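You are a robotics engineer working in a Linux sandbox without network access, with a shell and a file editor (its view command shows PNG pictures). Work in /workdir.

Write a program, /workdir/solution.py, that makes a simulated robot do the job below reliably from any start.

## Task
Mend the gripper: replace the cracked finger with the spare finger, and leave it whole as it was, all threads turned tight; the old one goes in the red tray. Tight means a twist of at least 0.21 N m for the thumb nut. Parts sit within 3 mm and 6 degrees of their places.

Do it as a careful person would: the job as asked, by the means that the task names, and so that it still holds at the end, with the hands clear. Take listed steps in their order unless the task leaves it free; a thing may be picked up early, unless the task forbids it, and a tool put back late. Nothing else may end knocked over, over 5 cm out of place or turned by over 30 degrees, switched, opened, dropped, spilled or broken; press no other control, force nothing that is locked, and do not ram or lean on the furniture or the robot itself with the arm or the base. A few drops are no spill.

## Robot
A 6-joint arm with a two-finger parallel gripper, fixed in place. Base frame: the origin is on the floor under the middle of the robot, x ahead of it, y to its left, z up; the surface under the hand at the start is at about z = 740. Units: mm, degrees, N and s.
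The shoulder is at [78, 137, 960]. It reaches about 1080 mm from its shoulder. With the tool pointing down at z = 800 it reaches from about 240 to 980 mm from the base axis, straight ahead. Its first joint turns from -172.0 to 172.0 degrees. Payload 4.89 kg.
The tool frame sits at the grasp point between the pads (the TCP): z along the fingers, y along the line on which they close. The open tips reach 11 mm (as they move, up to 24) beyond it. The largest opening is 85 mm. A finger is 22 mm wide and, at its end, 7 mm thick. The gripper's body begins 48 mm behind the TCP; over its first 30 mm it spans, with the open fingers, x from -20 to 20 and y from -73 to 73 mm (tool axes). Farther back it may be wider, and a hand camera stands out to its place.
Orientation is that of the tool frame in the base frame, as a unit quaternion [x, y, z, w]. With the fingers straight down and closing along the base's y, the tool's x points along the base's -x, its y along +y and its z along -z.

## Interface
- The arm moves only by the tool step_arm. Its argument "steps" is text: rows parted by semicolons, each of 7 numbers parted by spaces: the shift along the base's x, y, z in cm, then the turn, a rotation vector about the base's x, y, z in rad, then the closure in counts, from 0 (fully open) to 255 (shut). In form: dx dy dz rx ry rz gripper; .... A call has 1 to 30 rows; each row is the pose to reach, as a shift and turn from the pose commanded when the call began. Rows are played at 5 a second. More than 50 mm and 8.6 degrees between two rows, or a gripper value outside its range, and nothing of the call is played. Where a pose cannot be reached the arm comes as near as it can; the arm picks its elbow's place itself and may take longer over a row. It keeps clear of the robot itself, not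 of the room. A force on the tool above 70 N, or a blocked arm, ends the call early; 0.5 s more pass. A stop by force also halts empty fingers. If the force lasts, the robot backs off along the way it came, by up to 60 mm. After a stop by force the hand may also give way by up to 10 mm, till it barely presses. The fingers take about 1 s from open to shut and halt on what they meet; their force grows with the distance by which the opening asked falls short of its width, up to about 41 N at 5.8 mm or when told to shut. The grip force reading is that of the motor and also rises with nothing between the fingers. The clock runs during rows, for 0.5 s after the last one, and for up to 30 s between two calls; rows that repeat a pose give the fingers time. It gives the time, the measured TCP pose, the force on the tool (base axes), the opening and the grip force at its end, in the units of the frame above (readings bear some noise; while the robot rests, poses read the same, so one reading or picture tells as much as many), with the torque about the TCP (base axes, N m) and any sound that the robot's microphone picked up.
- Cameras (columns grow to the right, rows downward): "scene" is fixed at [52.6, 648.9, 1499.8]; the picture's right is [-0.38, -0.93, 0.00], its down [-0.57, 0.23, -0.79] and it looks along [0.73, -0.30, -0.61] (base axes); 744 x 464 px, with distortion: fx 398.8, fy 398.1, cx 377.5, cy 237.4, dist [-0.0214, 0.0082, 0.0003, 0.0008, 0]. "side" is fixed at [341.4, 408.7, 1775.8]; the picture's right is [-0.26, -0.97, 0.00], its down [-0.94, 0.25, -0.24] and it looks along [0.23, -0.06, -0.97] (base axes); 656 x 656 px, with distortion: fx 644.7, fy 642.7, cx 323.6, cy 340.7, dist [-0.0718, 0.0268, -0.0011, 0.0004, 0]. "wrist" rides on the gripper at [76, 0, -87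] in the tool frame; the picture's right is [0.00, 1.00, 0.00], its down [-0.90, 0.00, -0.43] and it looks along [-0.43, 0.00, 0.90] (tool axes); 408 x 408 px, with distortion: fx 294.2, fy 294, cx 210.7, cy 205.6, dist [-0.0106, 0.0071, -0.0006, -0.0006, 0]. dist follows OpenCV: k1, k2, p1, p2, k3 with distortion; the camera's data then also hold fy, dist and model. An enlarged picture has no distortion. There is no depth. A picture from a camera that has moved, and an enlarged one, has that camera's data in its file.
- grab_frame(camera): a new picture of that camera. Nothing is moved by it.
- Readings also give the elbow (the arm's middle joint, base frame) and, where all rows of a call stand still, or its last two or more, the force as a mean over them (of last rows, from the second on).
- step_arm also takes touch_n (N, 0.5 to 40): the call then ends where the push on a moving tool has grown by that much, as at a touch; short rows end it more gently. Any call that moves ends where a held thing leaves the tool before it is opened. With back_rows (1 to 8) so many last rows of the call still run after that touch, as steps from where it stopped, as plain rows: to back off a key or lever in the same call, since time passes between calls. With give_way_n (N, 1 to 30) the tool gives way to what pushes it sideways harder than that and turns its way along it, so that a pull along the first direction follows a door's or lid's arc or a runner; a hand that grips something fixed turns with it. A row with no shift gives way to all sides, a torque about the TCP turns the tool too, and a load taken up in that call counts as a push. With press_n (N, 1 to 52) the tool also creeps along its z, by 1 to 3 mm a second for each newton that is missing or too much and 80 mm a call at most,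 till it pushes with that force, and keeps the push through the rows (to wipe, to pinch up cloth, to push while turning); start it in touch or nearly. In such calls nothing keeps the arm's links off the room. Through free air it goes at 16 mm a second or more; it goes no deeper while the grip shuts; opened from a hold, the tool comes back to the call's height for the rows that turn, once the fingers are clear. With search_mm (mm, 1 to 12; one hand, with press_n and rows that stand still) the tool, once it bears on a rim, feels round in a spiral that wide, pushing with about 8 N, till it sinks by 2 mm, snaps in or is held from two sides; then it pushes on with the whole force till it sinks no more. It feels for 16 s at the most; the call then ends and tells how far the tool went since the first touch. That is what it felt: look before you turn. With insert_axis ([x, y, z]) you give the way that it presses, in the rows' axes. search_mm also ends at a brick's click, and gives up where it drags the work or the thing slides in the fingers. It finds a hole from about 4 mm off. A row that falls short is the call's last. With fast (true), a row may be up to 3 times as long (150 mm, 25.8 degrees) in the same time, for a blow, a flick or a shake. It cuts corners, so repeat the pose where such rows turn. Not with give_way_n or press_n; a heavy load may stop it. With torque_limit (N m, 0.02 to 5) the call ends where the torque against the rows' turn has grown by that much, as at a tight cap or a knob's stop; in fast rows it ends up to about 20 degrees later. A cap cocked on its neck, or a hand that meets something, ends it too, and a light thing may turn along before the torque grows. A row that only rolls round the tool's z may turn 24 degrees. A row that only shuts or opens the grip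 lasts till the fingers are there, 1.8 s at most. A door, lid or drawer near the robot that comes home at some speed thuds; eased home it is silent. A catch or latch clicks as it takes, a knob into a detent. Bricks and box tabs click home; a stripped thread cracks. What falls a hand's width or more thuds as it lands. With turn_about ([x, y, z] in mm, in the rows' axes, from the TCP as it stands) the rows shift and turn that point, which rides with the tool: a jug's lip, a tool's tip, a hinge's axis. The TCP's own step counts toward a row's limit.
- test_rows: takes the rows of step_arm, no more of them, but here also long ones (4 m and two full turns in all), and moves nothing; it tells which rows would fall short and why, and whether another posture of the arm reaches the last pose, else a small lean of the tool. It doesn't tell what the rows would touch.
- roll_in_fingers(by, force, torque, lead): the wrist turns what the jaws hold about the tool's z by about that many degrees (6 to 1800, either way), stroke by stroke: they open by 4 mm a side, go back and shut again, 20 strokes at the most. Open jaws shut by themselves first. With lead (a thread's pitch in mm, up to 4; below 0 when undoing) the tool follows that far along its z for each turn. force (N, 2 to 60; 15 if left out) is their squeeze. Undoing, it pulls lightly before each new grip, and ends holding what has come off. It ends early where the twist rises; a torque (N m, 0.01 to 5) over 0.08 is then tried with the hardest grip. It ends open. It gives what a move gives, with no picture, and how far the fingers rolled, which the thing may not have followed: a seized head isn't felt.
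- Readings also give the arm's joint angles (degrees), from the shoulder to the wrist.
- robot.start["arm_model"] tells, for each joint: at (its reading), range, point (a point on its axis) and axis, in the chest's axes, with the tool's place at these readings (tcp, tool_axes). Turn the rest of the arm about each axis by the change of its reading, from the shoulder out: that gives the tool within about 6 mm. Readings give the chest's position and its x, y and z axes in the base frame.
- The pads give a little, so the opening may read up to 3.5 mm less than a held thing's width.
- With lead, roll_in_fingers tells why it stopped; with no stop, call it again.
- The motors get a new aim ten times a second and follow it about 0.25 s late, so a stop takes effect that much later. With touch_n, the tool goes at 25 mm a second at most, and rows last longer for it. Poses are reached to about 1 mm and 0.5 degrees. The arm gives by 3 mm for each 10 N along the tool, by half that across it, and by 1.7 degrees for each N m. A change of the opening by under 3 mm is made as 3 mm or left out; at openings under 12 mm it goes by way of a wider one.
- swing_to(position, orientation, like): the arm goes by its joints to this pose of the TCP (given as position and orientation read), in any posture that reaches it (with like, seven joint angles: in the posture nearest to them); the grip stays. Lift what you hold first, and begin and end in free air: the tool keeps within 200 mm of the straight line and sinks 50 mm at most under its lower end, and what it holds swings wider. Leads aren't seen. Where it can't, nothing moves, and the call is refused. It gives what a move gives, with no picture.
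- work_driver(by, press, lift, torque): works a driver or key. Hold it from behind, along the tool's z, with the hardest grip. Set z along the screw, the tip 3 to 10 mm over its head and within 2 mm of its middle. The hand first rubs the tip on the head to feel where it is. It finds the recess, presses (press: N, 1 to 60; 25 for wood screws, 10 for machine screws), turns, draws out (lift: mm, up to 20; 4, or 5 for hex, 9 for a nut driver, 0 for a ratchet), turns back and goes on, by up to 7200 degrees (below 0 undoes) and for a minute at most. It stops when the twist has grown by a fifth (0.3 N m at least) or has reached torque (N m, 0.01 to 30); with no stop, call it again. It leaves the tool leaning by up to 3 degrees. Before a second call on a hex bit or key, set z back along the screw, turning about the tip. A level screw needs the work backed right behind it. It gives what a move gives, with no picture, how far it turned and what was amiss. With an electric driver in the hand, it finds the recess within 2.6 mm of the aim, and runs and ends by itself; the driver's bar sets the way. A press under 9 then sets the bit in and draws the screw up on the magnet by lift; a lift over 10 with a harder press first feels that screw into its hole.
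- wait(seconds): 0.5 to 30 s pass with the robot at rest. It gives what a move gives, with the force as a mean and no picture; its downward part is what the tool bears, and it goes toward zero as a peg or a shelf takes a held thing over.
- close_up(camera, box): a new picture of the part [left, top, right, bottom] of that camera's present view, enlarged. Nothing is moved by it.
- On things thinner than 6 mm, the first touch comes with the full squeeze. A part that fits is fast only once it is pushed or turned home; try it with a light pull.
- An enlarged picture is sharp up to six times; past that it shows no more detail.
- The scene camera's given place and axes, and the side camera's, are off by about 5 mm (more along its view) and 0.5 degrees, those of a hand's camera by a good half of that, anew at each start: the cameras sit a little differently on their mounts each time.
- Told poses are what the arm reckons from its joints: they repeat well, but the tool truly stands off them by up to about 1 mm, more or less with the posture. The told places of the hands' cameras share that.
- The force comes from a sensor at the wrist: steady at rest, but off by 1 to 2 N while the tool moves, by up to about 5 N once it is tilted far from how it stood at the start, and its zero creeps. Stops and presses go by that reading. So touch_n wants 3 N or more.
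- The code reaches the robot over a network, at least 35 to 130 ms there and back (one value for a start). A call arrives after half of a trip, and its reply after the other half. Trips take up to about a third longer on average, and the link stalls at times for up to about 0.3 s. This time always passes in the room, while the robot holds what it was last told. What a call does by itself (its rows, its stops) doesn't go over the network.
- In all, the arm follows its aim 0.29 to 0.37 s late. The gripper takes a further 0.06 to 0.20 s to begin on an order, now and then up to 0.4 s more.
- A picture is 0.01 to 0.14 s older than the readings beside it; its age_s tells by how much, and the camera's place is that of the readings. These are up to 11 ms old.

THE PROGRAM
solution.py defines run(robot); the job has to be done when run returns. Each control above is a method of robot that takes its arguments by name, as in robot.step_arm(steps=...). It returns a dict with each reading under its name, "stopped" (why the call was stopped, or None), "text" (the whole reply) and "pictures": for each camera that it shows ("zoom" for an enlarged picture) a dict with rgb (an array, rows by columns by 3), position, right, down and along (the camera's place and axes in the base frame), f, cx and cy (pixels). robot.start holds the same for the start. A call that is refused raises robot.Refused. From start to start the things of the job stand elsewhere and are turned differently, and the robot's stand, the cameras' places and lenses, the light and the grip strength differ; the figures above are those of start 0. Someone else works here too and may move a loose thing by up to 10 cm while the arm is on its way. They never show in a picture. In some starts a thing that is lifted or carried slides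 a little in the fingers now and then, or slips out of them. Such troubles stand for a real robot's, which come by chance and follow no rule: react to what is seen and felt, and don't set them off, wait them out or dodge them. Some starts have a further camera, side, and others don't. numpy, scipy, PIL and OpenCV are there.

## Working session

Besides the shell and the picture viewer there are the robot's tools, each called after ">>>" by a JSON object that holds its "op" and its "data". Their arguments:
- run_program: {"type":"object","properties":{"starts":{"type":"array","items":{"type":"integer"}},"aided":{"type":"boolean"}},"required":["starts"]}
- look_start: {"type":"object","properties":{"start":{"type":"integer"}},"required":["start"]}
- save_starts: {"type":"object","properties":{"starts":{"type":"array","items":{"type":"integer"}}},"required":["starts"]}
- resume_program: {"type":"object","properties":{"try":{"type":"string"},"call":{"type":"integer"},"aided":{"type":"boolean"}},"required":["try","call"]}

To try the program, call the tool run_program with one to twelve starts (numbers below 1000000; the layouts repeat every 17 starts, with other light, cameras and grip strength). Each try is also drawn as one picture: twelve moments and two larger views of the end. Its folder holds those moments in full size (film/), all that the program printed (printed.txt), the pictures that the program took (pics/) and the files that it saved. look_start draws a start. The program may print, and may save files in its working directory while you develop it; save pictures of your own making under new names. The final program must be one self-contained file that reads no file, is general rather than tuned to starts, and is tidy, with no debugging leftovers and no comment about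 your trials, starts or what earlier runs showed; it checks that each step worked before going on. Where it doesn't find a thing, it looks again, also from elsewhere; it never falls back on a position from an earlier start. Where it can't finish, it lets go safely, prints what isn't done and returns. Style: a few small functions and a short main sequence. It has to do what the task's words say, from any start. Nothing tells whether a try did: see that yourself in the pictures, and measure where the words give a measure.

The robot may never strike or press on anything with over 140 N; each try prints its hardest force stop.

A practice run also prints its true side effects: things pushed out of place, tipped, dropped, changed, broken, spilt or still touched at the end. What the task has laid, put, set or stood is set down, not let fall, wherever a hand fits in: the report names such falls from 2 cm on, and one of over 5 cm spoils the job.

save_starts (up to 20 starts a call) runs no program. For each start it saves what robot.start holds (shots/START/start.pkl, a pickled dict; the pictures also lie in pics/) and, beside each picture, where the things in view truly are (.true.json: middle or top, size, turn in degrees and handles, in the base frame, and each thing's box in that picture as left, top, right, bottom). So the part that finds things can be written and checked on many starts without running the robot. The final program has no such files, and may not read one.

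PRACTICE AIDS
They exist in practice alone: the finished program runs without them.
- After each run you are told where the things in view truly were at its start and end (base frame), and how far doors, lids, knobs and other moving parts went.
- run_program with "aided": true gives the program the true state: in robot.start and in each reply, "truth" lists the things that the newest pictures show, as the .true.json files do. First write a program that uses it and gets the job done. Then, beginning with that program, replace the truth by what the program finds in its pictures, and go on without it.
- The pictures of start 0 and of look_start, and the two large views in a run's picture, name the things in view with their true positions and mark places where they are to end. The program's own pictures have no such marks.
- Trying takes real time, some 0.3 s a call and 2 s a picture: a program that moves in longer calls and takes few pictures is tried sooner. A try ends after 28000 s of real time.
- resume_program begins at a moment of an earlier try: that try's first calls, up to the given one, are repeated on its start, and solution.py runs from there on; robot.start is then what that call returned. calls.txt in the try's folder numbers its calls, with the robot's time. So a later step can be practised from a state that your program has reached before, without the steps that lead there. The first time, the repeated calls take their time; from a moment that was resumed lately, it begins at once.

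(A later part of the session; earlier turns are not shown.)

View /workdir/runs/017_start1/film.png

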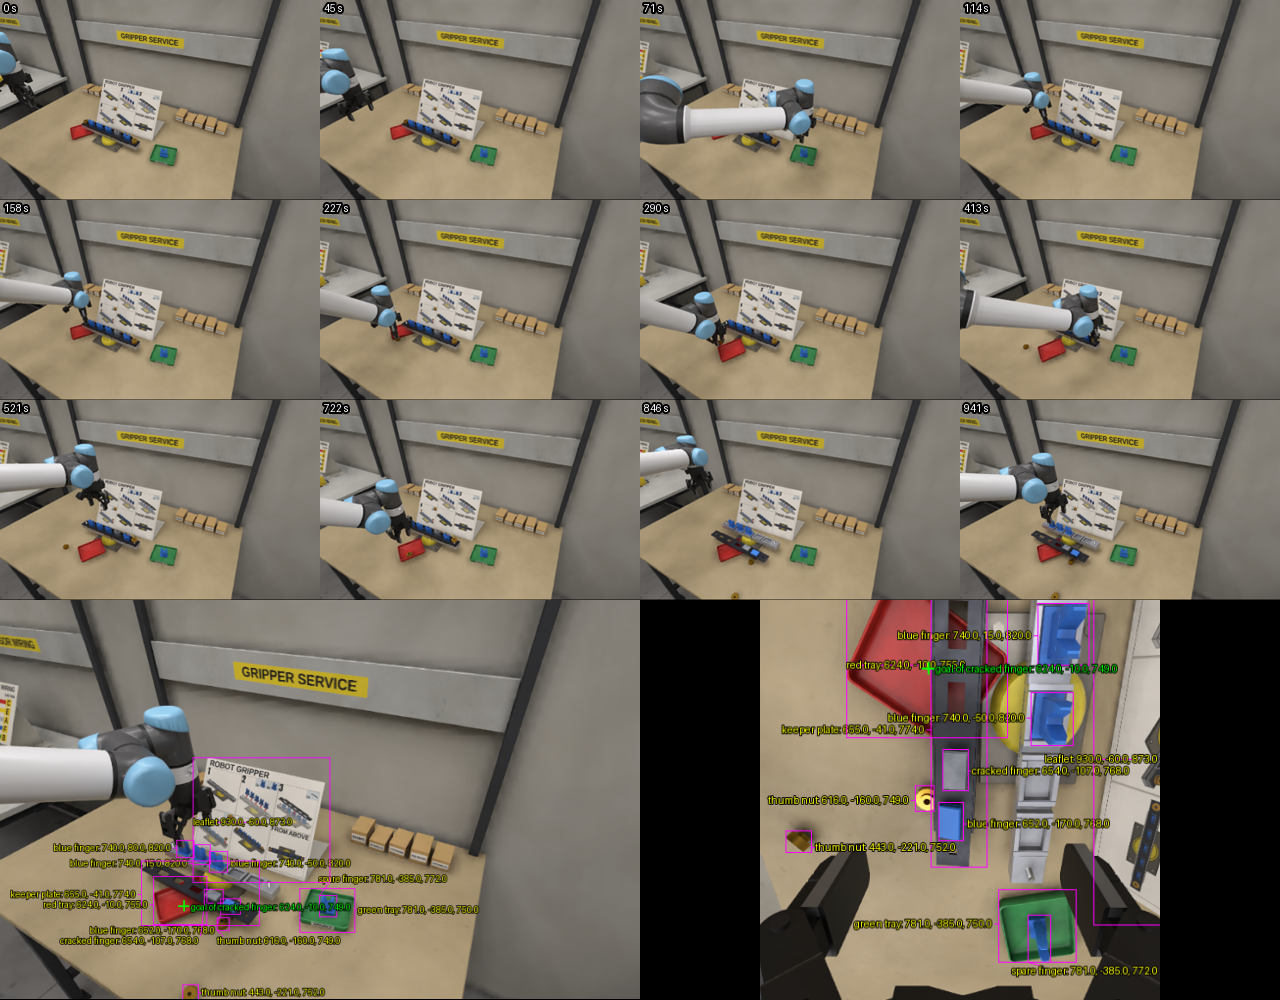

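```bash
cd /workdir && ls && cat build.sh && cat src/a_geometry.py && cat src/b_vision.py
```

```text
__pycache__
ana0.py
ana1.py
ana2.py
ana3.py
build.sh
core.py
e1.py
e2.py
e3.py
e4.py
e5.py
e6.py
e7.py
e8.py
g1.py
g2.py
geo0.py
lg.sh
lib0.py
mk.py
mont.py
off.py
old
p1.py
p2.py
pics
refit.py
runs
shots
smoke.py
sol_drop.py
solution.py
src
start0
sub.py
t1.py
t2.py
t3.py
t4.py
t5.py
v
vis.py
x_drop.py
x_tight.py
#!/bin/sh
cd /workdir
cat src/a_geometry.py src/b_vision.py src/c_hand.py src/d_job.py > core.py
if [ "$1" = final ]; then cp core.py solution.py; else cat core.py src/z_dev.py > solution.py; fi
python -m py_compile solution.py && wc -l solution.py
"""Mend the gripper on the bench: swap its cracked finger for the spare one.

Poses are 4 x 4 matrices, in mm and degrees. Once the gripper's rail is found they are all
given in its frame: origin on the table under its middle, x along it, y away from the robot.
"""
from collections import namedtuple
from contextlib import suppress
from itertools import product

import cv2
import numpy as np
from numpy.linalg import inv, norm
from scipy.ndimage import maximum_filter1d
from scipy.spatial import ConvexHull
from scipy.spatial.transform import Rotation

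TABLE = 740                       # height of the table in the base frame
TABLE_COLOUR = (165, 148, 113)    # its colour in a well balanced picture
SLOTS = (-130, -65, 0, 65, 130)   # the fingers' places along the rail
STUDS = (-178, 178)               # the nuts' places along the rail
FINGER_SEAT, PLATE_SEAT, NUT_SEAT, TRAY_FLOOR = 52, 62, 66, 4
THREAD = 7.8                      # a nut's travel on its stud
CLEAR = 150                       # at this height the empty hand passes over all the parts
LOW, MARGIN = 28, 12              # a carried part's least height, and its least distance from things
LANE = -70                        # long moves run along this line, in front of the rail
NUT_HOLD = 27                     # the TCP's height over the base of a nut that it turns
UPRIGHT = 20                      # a part that leans more than this has fallen over
SWING = 56                        # the hand may turn this far either way beside a finger
LEAD = 1.25 * 2 * SWING / 360     # a nut's travel in one such stroke
TIGHT = 0.36                      # N m, the twist that the nuts are given
DOWN = np.diag([-1.0, 1.0, -1.0, 1.0])


class Trouble(Exception):
    """A step can't be completed."""


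class Setback(Trouble):
    """A step went wrong, but can be tried again."""


# ---------------------------------------------------------------- geometry

def frame(shift=(0, 0, 0), turn=(0, 0, 0)):
    pose = np.eye(4)
    pose[:3, :3] = Rotation.from_rotvec(turn, degrees=True).as_matrix()
    pose[:3, 3] = shift
    return pose


def at(x=0, y=0, z=0, yaw=0):
    return frame((x, y, z), (0, 0, yaw))


def pitched(angle):
    return frame(turn=(0, angle, 0))


def turn_of(pose):
    return Rotation.from_matrix(pose[:3, :3]).as_rotvec(degrees=True)


def yaw_of(pose):
    return np.degrees(np.arctan2(pose[1, 0], pose[0, 0]))


def tilt_of(pose):
    return np.degrees(np.arccos(np.clip(pose[2, 2], -1, 1)))


def wrap(angle):
    return (angle + 180) % 360 - 180


def apply(pose, points):
    return np.asarray(points, float) @ pose[:3, :3].T + pose[:3, 3]


def unit(vectors):
    return vectors / np.maximum(norm(vectors, axis=-1, keepdims=True), 1e-9)


def box(xs, ys, zs):
    return list(product(xs, ys, zs))


def disc(radius, zs, x=0):
    angles = np.linspace(0, 2 * np.pi, 40, endpoint=False)
    return [(x + radius * np.cos(a), radius * np.sin(a), z) for a in angles for z in zs]


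class Body:
    """A union of convex solids, each given by the planes of its faces."""

    def __init__(self, planes):
        self.planes = planes

    def __add__(self, other):
        return Body(self.planes + other.planes)

    def placed(self, pose):
        return Body([planes @ inv(pose) for planes in self.planes])

    def distance(self, points):
        """About how far each point lies outside the body; below zero inside."""
        return np.min([(points @ p[:, :3].T + p[:, 3]).max(-1) for p in self.planes], axis=0)

    def hides(self, eye, points, limit=0.995):
        """Whether the body meets the line of sight to each point, before that share of the way."""
        hidden = np.zeros(points.shape[:-1], bool)
        for planes in self.planes:
            slope = (points - eye) @ planes[:, :3].T + 1e-9
            share = -(planes[:, :3] @ eye + planes[:, 3]) / slope
            enter = np.where(slope < 0, share, 0).max(-1)
            hidden |= enter < np.where(slope > 0, share, limit).min(-1).clip(max=limit)
        return hidden


class Shape(Body):
    """A body that is given by the corners of its solids, with points along its edges."""

    def __init__(self, solids, spacing=1.5):
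        super().__init__([])
        edges = []
        for corners in map(np.array, solids):
            hull = ConvexHull(corners)
            self.planes.append(np.unique(hull.equations.round(6), axis=0))
            normals = hull.equations[:, :3]
            for (face, corner), other in np.ndenumerate(hull.neighbors):
                if other > face and normals[face] @ normals[other] < 0.9999:
                    a, b = corners[np.delete(hull.simplices[face], corner)]
                    count = max(1, round(norm(b - a) / spacing))
                    edges += [(a + (b - a) * (k + 0.5) / count, unit(b - a), normals[face], normals[other])
                              for k in range(count)]
        edges = np.array(edges).transpose(1, 0, 2)
        points, _, left, right = edges
        seam = np.minimum(self.distance(points + 0.05 * left - 0.02 * right),
                          self.distance(points + 0.05 * right - 0.02 * left)) < 0
        self.points, self.tangents, self.left, self.right = edges[:, ~seam]

    def bottom(self, pose):
        return apply(pose, self.points)[:, 2].min()

    def edges(self, eye, creases):
        """Points on the outline as seen from the eye, and the way outward at each."""
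        sight = self.points - eye
        outward = unit(np.cross(self.tangents, sight))
        outward *= np.where((outward * (self.left + self.right)).sum(1) < 0, -1, 1)[:, None]
        seen = ((sight * self.left).sum(1) > 0) != ((sight * self.right).sum(1) > 0)
        seen[seen] = ~self.hides(eye, (self.points + 0.3 * outward)[seen], np.inf)
        if creases:
            seen |= ((self.left * self.right).sum(1) < 0.5) & ~self.hides(eye, self.points)
        return self.points[seen], outward[seen]


def nut_solids(x=0):
    return [disc(14.78, (6, 18), x), disc(4.3, (17, 18.05), x), disc(6.5, (0, 7), x)]


def finger_solids():
    horns = [box((2.5 * s, 17 * s), (-7, 7), (33,)) + box((9.5 * s, 17 * s), (-7, 7), (50,))
             + box((12 * s, 13.6 * s), (-3.9, 3.9), (56,)) for s in (-1, 1)]
    return [box((-21, 21), (-13, 13), (0, 9.7)), box((-17, 17), (-7, 7), (9.7, 33))] + horns


def plate_solids():
    holes = sorted([(x, 4.7, 4.7) for x in STUDS] + [(x, 18.5, 8.6) for x in SLOTS])
    ends = [-200] + [x + s * length for x, length, _ in holes for s in (-1, 1)] + [200]
    bars = [box(span, (-21, 21), (0, 4)) for span in zip(ends[::2], ends[1::2])]
    sides = [box((x - length, x + length), (s * width, s * 21), (0, 4))
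             for x, length, width in holes for s in (-1, 1)]
    return bars + sides + [box((-149, 149), (21 * s, 23.85 * s), (0, 14)) for s in (-1, 1)]


def tip_length(opening):
    """How far the finger tips stand out beyond the TCP at that opening."""
    return np.sqrt(57.15 ** 2 - (opening / 2 - 6.2) ** 2) - 33.15


def hand_shape(opening):
    half, tip = opening / 2, tip_length(opening)
    jaws = [box((-11, 11), (s * half, s * (half + 7)), (tip, tip - 37))
            + box((-19, 19), (s * half, s * (half + 33)), (-48,)) for s in (-1, 1)]
    palm, camera = box((-20, 20), (-half - 33, half + 33), (-48, -78)), box((20, 105), (-25, 25), (-68, -130))
    return Shape(jaws + [palm, camera], 7)


BOTH_NUTS = Shape(nut_solids(STUDS[0]) + nut_solids(STUDS[1]))
FRAME = Shape([box((-200, 200), (-22, 22), (36, PLATE_SEAT - 1)),                            # rail
               *(box((x - 4, x + 4), (-4, 4), (36, 81)) for x in STUDS),                     # studs
               box((-90, 90), (-60, 60), (0, 10)), disc(45, (0, 36))], 100)                  # stand
LEAFLET = Shape([box((-240, 240), (85, 400), (0,)) + box((-240, 240), (200, 400), (270,))], 100)


# ---------------------------------------------------------------- seeing

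def contrast(a, b):
    return (a - b) / (a + b + 30)


def ramp(values, low, high):
    return np.clip((values - low) / (high - low), 0, 1)


def blue(r, g, b):
    return ramp(contrast(b, r), 0.2, 0.34)


def brass(r, g, b):
    return ramp(contrast(g, b), 0.15, 0.25) * ramp(contrast(r, g), -0.08, 0)


def red(r, g, b):
    return ramp(contrast(r, g), 0.22, 0.34) * ramp(contrast(g, b), 0.3, 0.2)


def grey(r, g, b):
    return ramp(contrast(g, b), 0.075, 0.045) * ramp(contrast(b, r), 0.3, 0.2) * ramp(abs(contrast(r, g)), 0.25, 0.17)


def dark(r, g, b):
    return grey(r, g, b) * ramp(r, 110, 80)


def bare(r, g, b):
    r0, g0, b0 = TABLE_COLOUR
    tint = np.hypot(contrast(r, g) - contrast(r0, g0), contrast(g, b) - contrast(g0, b0))
    return (tint < 0.05) & (abs(contrast(g, g0)) < 0.22)


# middle: the height at which the part is gripped; rests: the pitch and spin of each way in which it can lie
Part = namedtuple("Part", "name shape tone middle rests")
NUT_SHAPE = Shape(nut_solids())
NUTS = [Part(f"{side} thumb nut", NUT_SHAPE, brass, 12, ((0, 0), (36, 0), (90, 0), (180, 0)))
        for side in ("left", "right")]
PLATE = Part("keeper plate", Shape(plate_solids(), 3), dark, 7, ((0, 0),))
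SPARE = Part("spare finger", Shape(finger_solids()), blue, 27, ((0, 0), (96, 0), (98, 90)))
CRACKED = SPARE._replace(name="cracked finger", tone=grey)

GRID = np.dstack(np.meshgrid(np.arange(-480, 481, 2.0), np.arange(-400, 281, 2.0), [0.0]))


def camera_of(picture):
    """The camera's pose in the base frame, as told with its picture."""
    return np.vstack([np.array([picture[key] for key in ("right", "down", "along", "position")]).T, (0, 0, 0, 1)])


class View:
    """A picture, the pose of the camera that took it, and the body of what blocks its sight."""

    def __init__(self, picture, camera, blockers=Body([]), gain=1):
        self.focal = np.array([picture["f"], picture.get("fy", picture["f"])])
        self.centre = np.array([picture["cx"], picture["cy"]])
        self.distortion = picture.get("dist", (0, 0))[:2]
        self.image = cv2.GaussianBlur((picture["rgb"] * gain).astype(np.float32), (0, 0), 0.7)
        self.camera, self.blockers = camera, blockers

    def project(self, local):
        """Pixels of points that are given in the camera's frame."""
        flat = local[..., :2] / np.maximum(local[..., 2:], 1)
        square = np.minimum((flat ** 2).sum(-1, keepdims=True), 2)
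        return flat * (1 + square * (self.distortion[0] + square * self.distortion[1])) * self.focal + self.centre

    def pixels(self, points):
        return self.project(apply(inv(self.camera), points))

    def colours(self, pixels):
        return cv2.remap(self.image, pixels.astype(np.float32), None, cv2.INTER_LINEAR,
                         borderMode=cv2.BORDER_REPLICATE)

    def tone(self, tone, pixels):
        return tone(*np.moveaxis(self.colours(pixels), -1, 0))

    def shows(self, points):
        """Whether each point lies within the picture and not behind a blocker."""
        pixels = self.pixels(points)
        shown = ((pixels > 2) & (pixels < np.array(self.image.shape[1::-1]) - 3)).all(-1)
        shown[shown] = ~self.blockers.hides(self.camera[:3, 3], points[shown])
        return shown

    def plan(self, tone, height):
        """Where the level of that height shows the tone, as a mask over GRID."""
        points = GRID + (0, 0, height)
        mask = self.tone(tone, self.pixels(points)) > 0.5
        mask[mask] = self.shows(points[mask])
        return mask

    def seen_at(self, points, height):
        """Where the lines of sight to the points pass that height."""
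        eye = self.camera[:3, 3]
        return eye + (points - eye) * (height - eye[2]) / (points[..., 2:] - eye[2])

    def match(self, shape, tone, pose, reach, creases=False):
        """The shape's edge points, the image edge found across each, its normal, and whether it is distinct."""
        points, outward = shape.edges(apply(inv(pose), self.camera[:3, 3]), creases)
        shown = self.shows(apply(pose, points))
        points, outward = points[shown], outward[shown]
        if not len(points):
            return points, np.zeros((0, 2)), np.zeros((0, 2)), np.zeros(0, bool)
        pixels = self.pixels(apply(pose, points))
        normals = unit(self.pixels(apply(pose, points + 0.1 * outward)) - pixels)
        steps = np.arange(-reach - 4, reach + 5)
        lines = pixels[:, None] + normals[:, None] * steps[:, None]
        colours, tones = self.colours(lines), self.tone(tone, lines)
        slope = norm(colours[:, 4:-2] - colours[:, 2:-4], axis=2)
        appeal = slope if creases else np.sqrt(slope) * (0.3 + np.clip(tones[:, :-6] - tones[:, 6:], 0, 1))
        peaks = (slope[:, 1:-1] >= slope[:, :-2]) & (slope[:, 1:-1] >= slope[:, 2:]) & (slope[:, 1:-1] > 8)
        peak = (appeal[:, 1:-1] * peaks).argmax(1) + 1
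        before, best, after = (slope[np.arange(len(peak)), peak + k] for k in (-1, 0, 1))
        between = np.clip(0.5 * (before - after) / np.minimum(before - 2 * best + after, -1e-6), -1, 1)
        return points, pixels + normals * (steps[peak + 3] + between)[:, None], normals, peaks.any(1)

    def agreement(self, shape, tone, pose):
        """The share of the shape's outline that lies on edges of the picture; its four sides count alike."""
        points, found, normals, distinct = self.match(shape, tone, pose, 5)
        close = distinct & (norm(self.pixels(apply(pose, points)) - found, axis=1) < 1.5)
        sides = 2 * (abs(normals[:, 0]) > abs(normals[:, 1])) + (normals.sum(1) > 0)
        weights = 1 / np.bincount(sides, None, 4).clip(min=12)[sides]
        return weights @ close / max(weights.sum(), 3)


def fit(shape, tone, pose, views, slack, camera_slack=(0,) * 6, reaches=(16, 11, 7, 5, 3, 2)):
    """Shift and turn the pose, and the camera on its mount, till the shape's edges lie on those seen.

    The slacks give the errors to be expected: three shifts and three turns each.
    """
    scale, change = np.r_[slack, camera_slack], np.zeros(12)
    free = np.eye(12)[scale > 0]

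    def poses(change):
        shift, turn, camera_shift, camera_turn = (change * scale).reshape(4, 3)
        return pose @ frame(shift, turn), frame(camera_shift, camera_turn)

    def misses(change):
        moved, mount = poses(change)
        return np.concatenate([((view.project(apply(inv(view.camera @ mount) @ moved, points[good])) - found[good])
                                * normals[good]).sum(1) for view, (points, found, normals, good) in zip(views, matches)])

    for reach in reaches:
        moved, mount = poses(change)
        matches = [view.match(shape, tone, view.camera @ inv(view.camera @ mount) @ moved, reach, reach < 4)
                   for view in views]
        for softness in (reach / 2, reach / 3, reach / 4):
            miss = misses(change)
            slopes = np.array([misses(change + 1e-3 * axis) - miss for axis in free]) / 1e-3
            weighted = slopes / (1 + (miss / softness) ** 2)
            change = change - np.linalg.solve(weighted @ slopes.T + 8 * np.eye(len(free)),
                                              weighted @ miss + 8 * free @ change) @ free
    return poses(change)


def best_fit(part, guesses, views, slack):
    """The pose of the part that agrees best with the views, or None if none agrees well."""
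    best, most = None, 0.55
    for guess, reaches in product(guesses, ((4, 3, 2), (16, 11, 7, 5, 3, 2))):
        pose, _ = fit(part.shape, part.tone, guess, views, slack, reaches=reaches)
        agreement = np.mean([view.agreement(part.shape, part.tone, pose) for view in views])
        if agreement > most:
            best, most = pose, agreement + 0.02
    return best


def blobs(mask, least, most):
    """The places on GRID of each patch in the mask whose area lies in that range."""
    count, labels = cv2.connectedComponents(mask.astype(np.uint8))
    areas = 4 * np.bincount(labels.ravel())
    return [GRID[labels == k] for k in range(1, count) if least < areas[k] < most]


def spot_rail(view, robot_place):
    """How well a row of four blue fingers and one other between two nuts shows, its pose, and that other's place."""
    mask = blue(*np.moveaxis(view.image, -1, 0)) > 0.5
    _, _, stats, middles = cv2.connectedComponentsWithStats(mask.astype(np.uint8))
    middles = middles[1:][np.argsort(-stats[1:, cv2.CC_STAT_AREA])[:25]]
    if not len(middles):
        return 0, None, None
    rays = np.c_[(middles - view.centre) / view.focal, np.ones(len(middles))] @ view.camera[:3, :3].T
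    level = FINGER_SEAT + 30
    seeds = view.seen_at(view.camera[:3, 3] + rays, level)
    poses = [at(x, y, 0, yaw) @ at(-slot) for x, y, _ in seeds for yaw in range(0, 180, 2) for slot in SLOTS]

    def share(tone, places, half):
        patches = np.array([box((x - half, x, x + half), (-5, 0, 5), (level,)) for x in places])
        points = np.einsum("nij,mj->nmi", np.array(poses)[:, :3], np.c_[patches.reshape(-1, 3), np.ones(9 * len(places))])
        return (view.tone(tone, view.pixels(points)) * view.shows(points)).reshape(len(poses), -1, 9).mean(2)

    fingers, gaps, nuts = share(blue, SLOTS, 12), share(blue, np.add(SLOTS[1:], -32.5), 7), share(brass, STUDS, 8)
    scores = fingers.sum(1) - 2 * fingers.min(1) - gaps.sum(1) + 0.5 * nuts.sum(1)
    best = scores.argmax()
    pose, slot = poses[best], SLOTS[fingers[best].argmin()]
    if pose[:2, 1] @ (pose[:2, 3] - robot_place[:2]) < 0:
        pose, slot = pose @ at(yaw=180), -slot
    return scores[best], pose, slot
```

```bash
cd /workdir && cat src/c_hand.py && cat src/z_dev.py && cat x_drop.py && cat smoke.py
```

```text
# ---------------------------------------------------------------- moving

class Hand:
    """The robot's hand: where it is, what it holds, what stands round it, how it moves and what it sees."""

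    def __init__(self, robot):
        self.robot, self.reading = robot, robot.start
        self.origin = at(z=TABLE)
        self.mount = inv(self.origin @ self.pose) @ camera_of(robot.start["pictures"]["wrist"])
        self.shoulder = np.add(robot.start["chest position"], robot.start["arm_model"]["point"][0]) - (0, 0, TABLE)
        self.aim, self.opening = self.pose, 85
        self.gain = 1                       # the white balance of the wrist camera
        self.places = {}                    # the pose of each part that is known to stand upright
        self.seats, self.parking = {}, {}   # where each part belongs, and where it can be put down
        self.misses = 0                     # how many grips have failed in a row
        self.part = self.held = None        # the part last gripped, and its pose in the tool's frame

    @property
    def pose(self):
        turn = Rotation.from_quat(self.reading["orientation"]).as_rotvec(degrees=True)
        return inv(self.origin) @ frame(self.reading["position"], turn)

    @property
    def twist(self):
        return self.reading["moment"][2]

    @property
    def holding(self):
        return self.reading["gripper_width"] > self.opening + 4

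    @property
    def facing(self):
        """The yaw along the rail that leaves the wrist most freedom."""
        return 180 * int(self.posture(at(z=100) @ DOWN)[0] > 90)

    def surroundings(self, but=None):
        return sum((part.shape.placed(pose) for part, pose in self.places.items() if part != but), FRAME)

    def work_in(self, pose):
        """Give all poses from now on in the frame of this one."""
        self.origin = self.origin @ pose
        self.aim, self.shoulder = inv(pose) @ self.aim, apply(inv(pose), self.shoulder)

    def posture(self, pose):
        """The arm's heading, the last joint's angle and the arm's stretch with the tool at that pose."""
        wrist = apply(pose, (0, 0, -242)) - self.shoulder
        heading = np.degrees(np.arctan2(wrist[1], wrist[0]) - np.arcsin(127 / max(norm(wrist[:2]), 127)))
        side = at(yaw=heading)[:3, 1]
        stretch = norm(wrist - 127 * side - 100 * unit(np.cross(pose[:3, 2], side)))
        return heading, wrap(heading - yaw_of(pose @ DOWN)), stretch

    def within_reach(self, pose):
        """The pose, leaning outward as far as the arm needs to get there."""
        pose = pose.copy()
        for _ in range(30):
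            heading, _, stretch = self.posture(pose)
            if stretch < 806:
                break
            pose[:3, :3] = frame(turn=-at(yaw=heading)[:3, 1])[:3, :3] @ pose[:3, :3]
        return pose

    def path(self, start, end, step, turn_step):
        """Even steps from start to end, turning the way that the last joint allows."""
        (heading0, roll0, _), (heading1, roll1, _) = self.posture(start), self.posture(end)
        spin = wrap(heading1 - heading0) - (roll1 - roll0)
        lean, shift = turn_of(at(yaw=-spin) @ end @ inv(start)), end[:3, 3] - start[:3, 3]
        if norm(shift[:2]) + norm(lean) > 0.05 or abs(shift[2]) > 2 or tilt_of(start @ DOWN) > 1:
            turn_step = min(turn_step, 8)
        count = int(max(norm(shift) / step, (abs(spin) + norm(lean)) / turn_step)) + 1
        poses = [at(yaw=spin * k / count) @ frame(turn=lean * k / count) @ start for k in range(1, count + 1)]
        for k, pose in enumerate(poses, 1):
            pose[:3, 3] = start[:3, 3] + shift * k / count
        return poses

    def row(self, pose, opening):
        axes = self.origin[:3, :3]
        shift = axes @ (pose[:3, 3] - self.aim[:3, 3]) / 10
        turn = np.radians(axes @ turn_of(pose @ inv(self.aim)))
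        return " ".join(f"{value:.5f}" for value in (*shift, *turn)) + f" {np.clip((86 - opening) / 0.337, 0, 255):.0f}"

    def move(self, *stops, step=36, turn_step=23, **limits):
        """Go through the stops, each a pose or an opening. Returns False if something ended the move early."""
        rows, pose, opening = [], self.aim, self.opening
        for stop in stops:
            if np.ndim(stop):
                rows += [(between, opening) for between in self.path(pose, stop, step, turn_step)]
            else:
                rows.append((pose, stop))
            pose, opening = rows[-1]
        while rows:
            call = []
            while rows and len(call) < 30 and norm(turn_of(rows[0][0] @ inv(self.aim))) < 155:
                call.append(rows.pop(0))
            self.reading = self.robot.step_arm(steps="; ".join(self.row(*row) for row in call), **limits)
            self.aim, self.opening = call[-1]
            if self.reading["stopped"]:
                self.aim = self.pose
                return False
        return True

    def align(self, goal):
        """Go to the goal in free air, and take out what the arm misses it by."""
        for _ in range(2):
            self.aim = self.pose
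            self.move(goal, goal, step=15, turn_step=5)
            miss = inv(goal) @ self.pose
            if norm(miss[:3, 3]) < 0.3 and norm(turn_of(miss)) < 0.15:
                break

    def route(self, goal):
        """The corners of a way to the goal that keeps in front of the rail and the leaflet."""
        lane = [at(y=min(LANE - pose[1, 3], 0)) @ pose for pose in (self.aim, goal)]
        return [self.aim, *lane, goal] if abs(goal[0, 3] - self.aim[0, 3]) > 60 else [self.aim, goal]

    def travel(self, goal):
        """Take the empty hand to the goal, above all the parts."""
        corners = [at(z=max(CLEAR - pose[2, 3], 0)) @ pose for pose in self.route(goal)]
        if not self.move(*map(self.within_reach, corners + [goal] * 3)):
            raise Trouble("the hand's way is blocked")

    def carry(self, goal):
        """Take the held part gently to over its goal, no higher than it needs to clear what is on the way."""
        load = apply(self.held, self.part.shape.points[::5])
        points, things = np.vstack([load, hand_shape(self.reading["gripper_width"]).points]), self.surroundings()

        def least_height(pose):
            lifts = LOW - apply(pose, load)[:, 2].min() + np.arange(0, 120, 3)
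            room = things.distance(apply(pose, points) + lifts[:, None, None] * (0, 0, 1)).min(1)
            return pose[2, 3] + max(lifts[room < MARGIN] + 3, default=lifts[0])

        corners = self.route(self.within_reach(goal @ inv(self.held)))
        poses = [self.aim] + [pose for leg in zip(corners, corners[1:]) for pose in self.path(*leg, 15.9, 7.9)]
        heights = maximum_filter1d([least_height(pose) for pose in poses], 3)
        stops = [self.within_reach(at(z=height - pose[2, 3]) @ pose) for pose, height in zip(poses, heights)]
        if not (self.move(*stops, step=17) and self.holding):
            raise Setback(f"the {self.part.name} did not get to its place")

    def look(self, part=None, point=None, radius=55):
        """The wrist camera's view, enlarged round the point if one is given.

        With a part given, what the other things hide of it is left out.
        """
        if point is None:
            picture = self.robot.grab_frame(camera="wrist")["pictures"]["wrist"]
        else:
            lens = self.robot.start["pictures"]["wrist"]
            local = apply(inv(self.pose @ self.mount), point)
            size = lens["rgb"].shape[0]
            half = int(np.clip(lens["f"] * radius / local[2], size / 12, size / 2))
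            middle = np.array([lens["cx"], lens["cy"]]) + lens["f"] * local[:2] / local[2]
            column, row = (int(value) for value in np.clip(middle, half, size - half))
            picture = self.robot.close_up(camera="wrist", box=[column - half, row - half, column + half, row + half])
            picture = picture["pictures"]["zoom"]
        jaws = Body(hand_shape(self.reading["gripper_width"]).planes[:-1]).placed(self.pose)
        blockers = jaws + self.surroundings(part) + LEAFLET if part else jaws
        return View(picture, self.pose @ self.mount, blockers, self.gain)


# ---- development logger (not part of the final program)
from builtins import print as _print
import pickle as _pk, time as _tm, traceback as _tb, sys as _sys
np.set_printoptions(precision=2, suppress=True, linewidth=220)
_LOG = open('log.txt', 'w'); _VIEWS = []; _T0 = _tm.time(); _H = [None]; _CALLS = []; _REPLAY = None
def _log(*a):
    _print(*a, file=_LOG); _LOG.flush()
def _p(T):
    return 'None' if T is None else '[%.2f %.2f %.2f | yaw %.2f zx %.2f zy %.2f]' % (*T[:3, 3], yaw_of(T), np.degrees(np.arcsin(T[0, 2])), np.degrees(np.arcsin(T[1, 2])))
def _who(n=2):
    f = _sys._getframe(n); names = []
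    while f and len(names) < 3:
        if not f.f_code.co_name.startswith(('_', '<')): names.append(f.f_code.co_name)
        f = f.f_back
    return '/'.join(reversed(names))
class _Robot:
    def __init__(s, r): s.r = r; s.n = 0; s.Refused = r.Refused; s.truth = None; s.old = []; s.start = r.start
    def replay(s, path, n):
        calls = _pk.load(open(path, 'rb')); s.start = calls[0]; s.old = calls[1:n + 1]
    def __getattr__(s, k):
        def _call(**kw):
            s.n += 1
            h = _H[0]
            if s.n <= len(s.old):
                ok, r = s.old[s.n - 1]; assert ok == k, (s.n, ok, k)
            else: r = getattr(s.r, k)(**kw)
            _CALLS.append((k, r))
            if k == 'step_arm':
                T = inv(h.origin) @ frame(r['position'], Rotation.from_quat(r['orientation']).as_rotvec(degrees=True))
                extra = [l for l in r['text'].split('\n') if any(w in l for w in ('sound', 'heard', 'short', 'thud', 'click'))]
                _log('%d t%.0f %s r%d %s %s F%s M%s w%.1f g%.0f %s %s' % (s.n, r['time_s'], _who(), kw['steps'].count(';') + 1, {a: b for a, b in kw.items() if a != 'steps'} or '', _p(T @ DOWN), r['ft_force'], r['moment'], r['gripper_width'], r['grasp_force'], 'STOP ' + str(r['stopped']) if r['stopped'] else '', extra or ''))
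            elif 'pictures' in r:
                t = r.get('truth'); s.truth = t['things'] if isinstance(t, dict) else t
                pic = list(r['pictures'].values())[0]
                _VIEWS.append(dict(n=s.n, who=_who(), pic={a: b for a, b in pic.items() if a != 'rgb'}, origin=h.origin, mount=h.mount, tool=h.pose, width=h.reading['gripper_width'], truth=s.truth, gain=h.gain, places={p.name: q for p, q in h.places.items()}))
                cv2.imwrite('x_%03d.png' % s.n, pic['rgb'][:, :, ::-1])
                _log('%d %s %s' % (s.n, k, _who()))
            return r
        return _call
_init = Hand.__init__
def _hand_init(s, robot):
    _H[0] = s; _init(s, robot)
Hand.__init__ = _hand_init
def _truth(name, near):
    h = _H[0]; out = []
    for t in h.robot.truth or []:
        if t['name'] in name:
            c = apply(inv(h.origin), t['centre']); out.append((norm(c - near), 'truth centre %s yaw %.0f tilt %s z %s' % (c, wrap(t['yaw'] - yaw_of(h.origin)), t['tilt'], np.subtract(t['foot_top_z'], TABLE))))
    return min(out)[1] if out else ''
_best_fit = best_fit
def best_fit(part, guesses, views, slack, *a, **k):
    t = _tm.time(); pose = _best_fit(part, guesses, views, slack, *a, **k)
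    _VIEWS[-1].setdefault('fits', []).append(dict(part=part.name, guesses=guesses, slack=slack, pose=pose, views=len(views)))
    _log('    fit %s %s tilt %.0f agree %s (%.1fs) %s' % (part.name, _p(pose), -1 if pose is None else tilt_of(pose), np.array([view.agreement(part.shape, part.tone, guesses[0] if pose is None else pose) for view in views]), _tm.time() - t, _truth(part.name, guesses[0][:3, 3])))
    return pose
def _traced(name):
    f = globals()[name]
    def _g(*a, **k):
        _log('>> %s %s real %.0f' % (name, [x.name if hasattr(x, 'name') else _p(x) if np.shape(x) == (4, 4) else '' for x in a[1:]], _tm.time() - _T0))
        r = f(*a, **k)
        _log('<< %s %s' % (name, _p(_H[0].held @ DOWN) if name in ('allow_for_slide', 'grasp') else _p(r) if isinstance(r, np.ndarray) and r.shape == (4, 4) else r))
        if name == 'find_parking': _log('   ', [_p(q) for q in _H[0].parking.values()])
        if name == 'calibrate': _log('   origin', _p(_H[0].origin), 'mount', _H[0].mount[:3, 3], turn_of(_H[0].mount))
        return r
    _g.__name__ = name; globals()[name] = _g
for _n in 'find_rail calibrate find_parking tray_place search grasp turn_up allow_for_slide lower is_seated take_off discard put_on screw_on run_down tighten'.split():
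    if _n in globals(): _traced(_n)
def print(*a):
    _log('!!', *a); _print(*a)
_run = run
def run(robot):
    r = _Robot(robot)
    if _REPLAY: r.replay(*_REPLAY)
    try:
        _run(r)
        if '_after' in globals(): _after(_H[0])
    except Exception: _log(_tb.format_exc()); _print(_tb.format_exc()[-200:])
    finally:
        _pk.dump(_VIEWS, open('views.pkl', 'wb')); _pk.dump([r.start] + _CALLS, open('calls.pkl', 'wb')); print('calls', r.n, 'sim', _H[0].reading['time_s'], 'real %.0f' % (_tm.time() - _T0))

# ---- development only: stage a drop in the first carry of each step
_move = Hand.move; _dropped = set(); _RNG = []; _SEED = 1; _WHICH = None
def _stack():
    f = _sys._getframe(1); names = []
    while f: names.append(f.f_code.co_name); f = f.f_back
    return names
def _drop_move(s, *stops, **k):
    names = _stack()
    if names[1] == 'carry':
        if not _RNG: _RNG.append(np.random.default_rng([_SEED, int(abs(s.origin[:2, 3]).sum() * 1000)]))
        step = [n for n in names if n in ('take_off', 'discard', 'put_on', 'screw_on')]
        key = (step and step[0], s.part)
        if step and key not in _dropped and 'turn_up' not in names and (_WHICH is None or s.part in _WHICH):
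            _dropped.add(key); rng = _RNG[0]
            near = [i for i, p in enumerate(stops) if abs(p[1, 3]) < 45 and abs(p[0, 3]) < 215]
            n = rng.choice(near) if near and rng.random() < 0.5 else rng.integers(len(stops))
            _log('## DROP', s.part.name, _p(stops[n] @ s.held))
            opening = s.opening
            _move(s, *stops[:n + 1], s.reading['gripper_width'] + 8, *stops[n + 1:n + 3], **k)
            _move(s, opening)
            return False
    return _move(s, *stops, **k)
Hand.move = _drop_move
def screw_on(hand, nut): pass
"""Run solution.py against a kinematic stand-in that hands back recorded pictures; fits are faked after calibration."""
import pickle,runpy,os,sys,numpy as np,tempfile
from scipy.spatial.transform import Rotation as Ro
C=pickle.load(open('/workdir/runs/012_start3/calls.pkl','rb')); os.chdir(tempfile.mkdtemp())
G={'__name__':'s'}; exec(compile(open('/workdir/solution.py').read(),'solution.py','exec'),G)
class R:
    start=C[0]; Refused=KeyError
    def __init__(s): s.n=0; s.r=dict(C[0]); s.k=0
    def step_arm(s,steps,**k):
        rows=np.array([x.split() for x in steps.split(';')],float); assert len(rows)<=30
        d=np.diff(np.vstack([np.zeros(7),rows]),axis=0); assert np.linalg.norm(d[:,:3],axis=1).max()<=5
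        l=rows[-1]; w=86-.337*l[6]; s.k+=1
        if l[6]>125 and l[6]!=getattr(s,'g',0) or (l[6]>125 and getattr(s,'c',0)): pass
        s.r=dict(s.r,position=list(np.add(s.r['position'],l[:3]*10)),orientation=list((Ro.from_rotvec(l[3:6])*Ro.from_quat(s.r['orientation'])).as_quat()),stopped=None,text='')
        h=G['_H'][0] if '_H' in G else None
        fr=sys._getframe(1); names=set()
        while fr: names.add(fr.f_code.co_name); fr=fr.f_back
        if w<getattr(s,'w',90)-15 and names&{'grasp','unscrew','run_down','tighten'} and w<40: s.c=1
        elif w>getattr(s,'w',90)+1: s.c=0
        s.w=w; s.r['gripper_width']=w+10*getattr(s,'c',0)
        if 'touch_n' in k and 'lower' in names: s.r['position'][2]+=8; s.r['stopped']='touch'
        if 'torque_limit' in k: s.r['stopped']='torque'
        s.r['moment']=[0,0,0.5 if ('torque_limit' in k or ('tighten' in names and len(rows)==2 and s.c)) else 0]
        return s.r
    def pic(s,kind):
        who={f.name for f in __import__('traceback').extract_stack()}
        if 'find_tray' in who: return C[115][1]
        if 'search' in who and kind=='grab_frame': return C[133][1]
        while s.n<24:
            s.n+=1
            if C[s.n][0]==kind: return C[s.n][1]
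        return C[23 if kind=='grab_frame' else 17][1]
    def grab_frame(s,**k): return s.pic('grab_frame')
    def close_up(s,**k): return s.pic('close_up')
    def wait(s,**k): return s.r
name='_best_fit' if '_best_fit' in G else 'best_fit'; real=G[name]
def fake(part,guesses,views,slack,*a,**k): real(part,guesses[:1],views,slack,*a,**k); return guesses[0]
G[name]=fake
if len(sys.argv)>1: exec(sys.argv[1],G)
G['run'](R())
if os.path.exists('log.txt'): os.system("grep -c . log.txt; grep -A30 Traceback log.txt | tail -8; grep '^>> [tdps]' log.txt | cut -c1-40 | tr '\\n' ';'")
```

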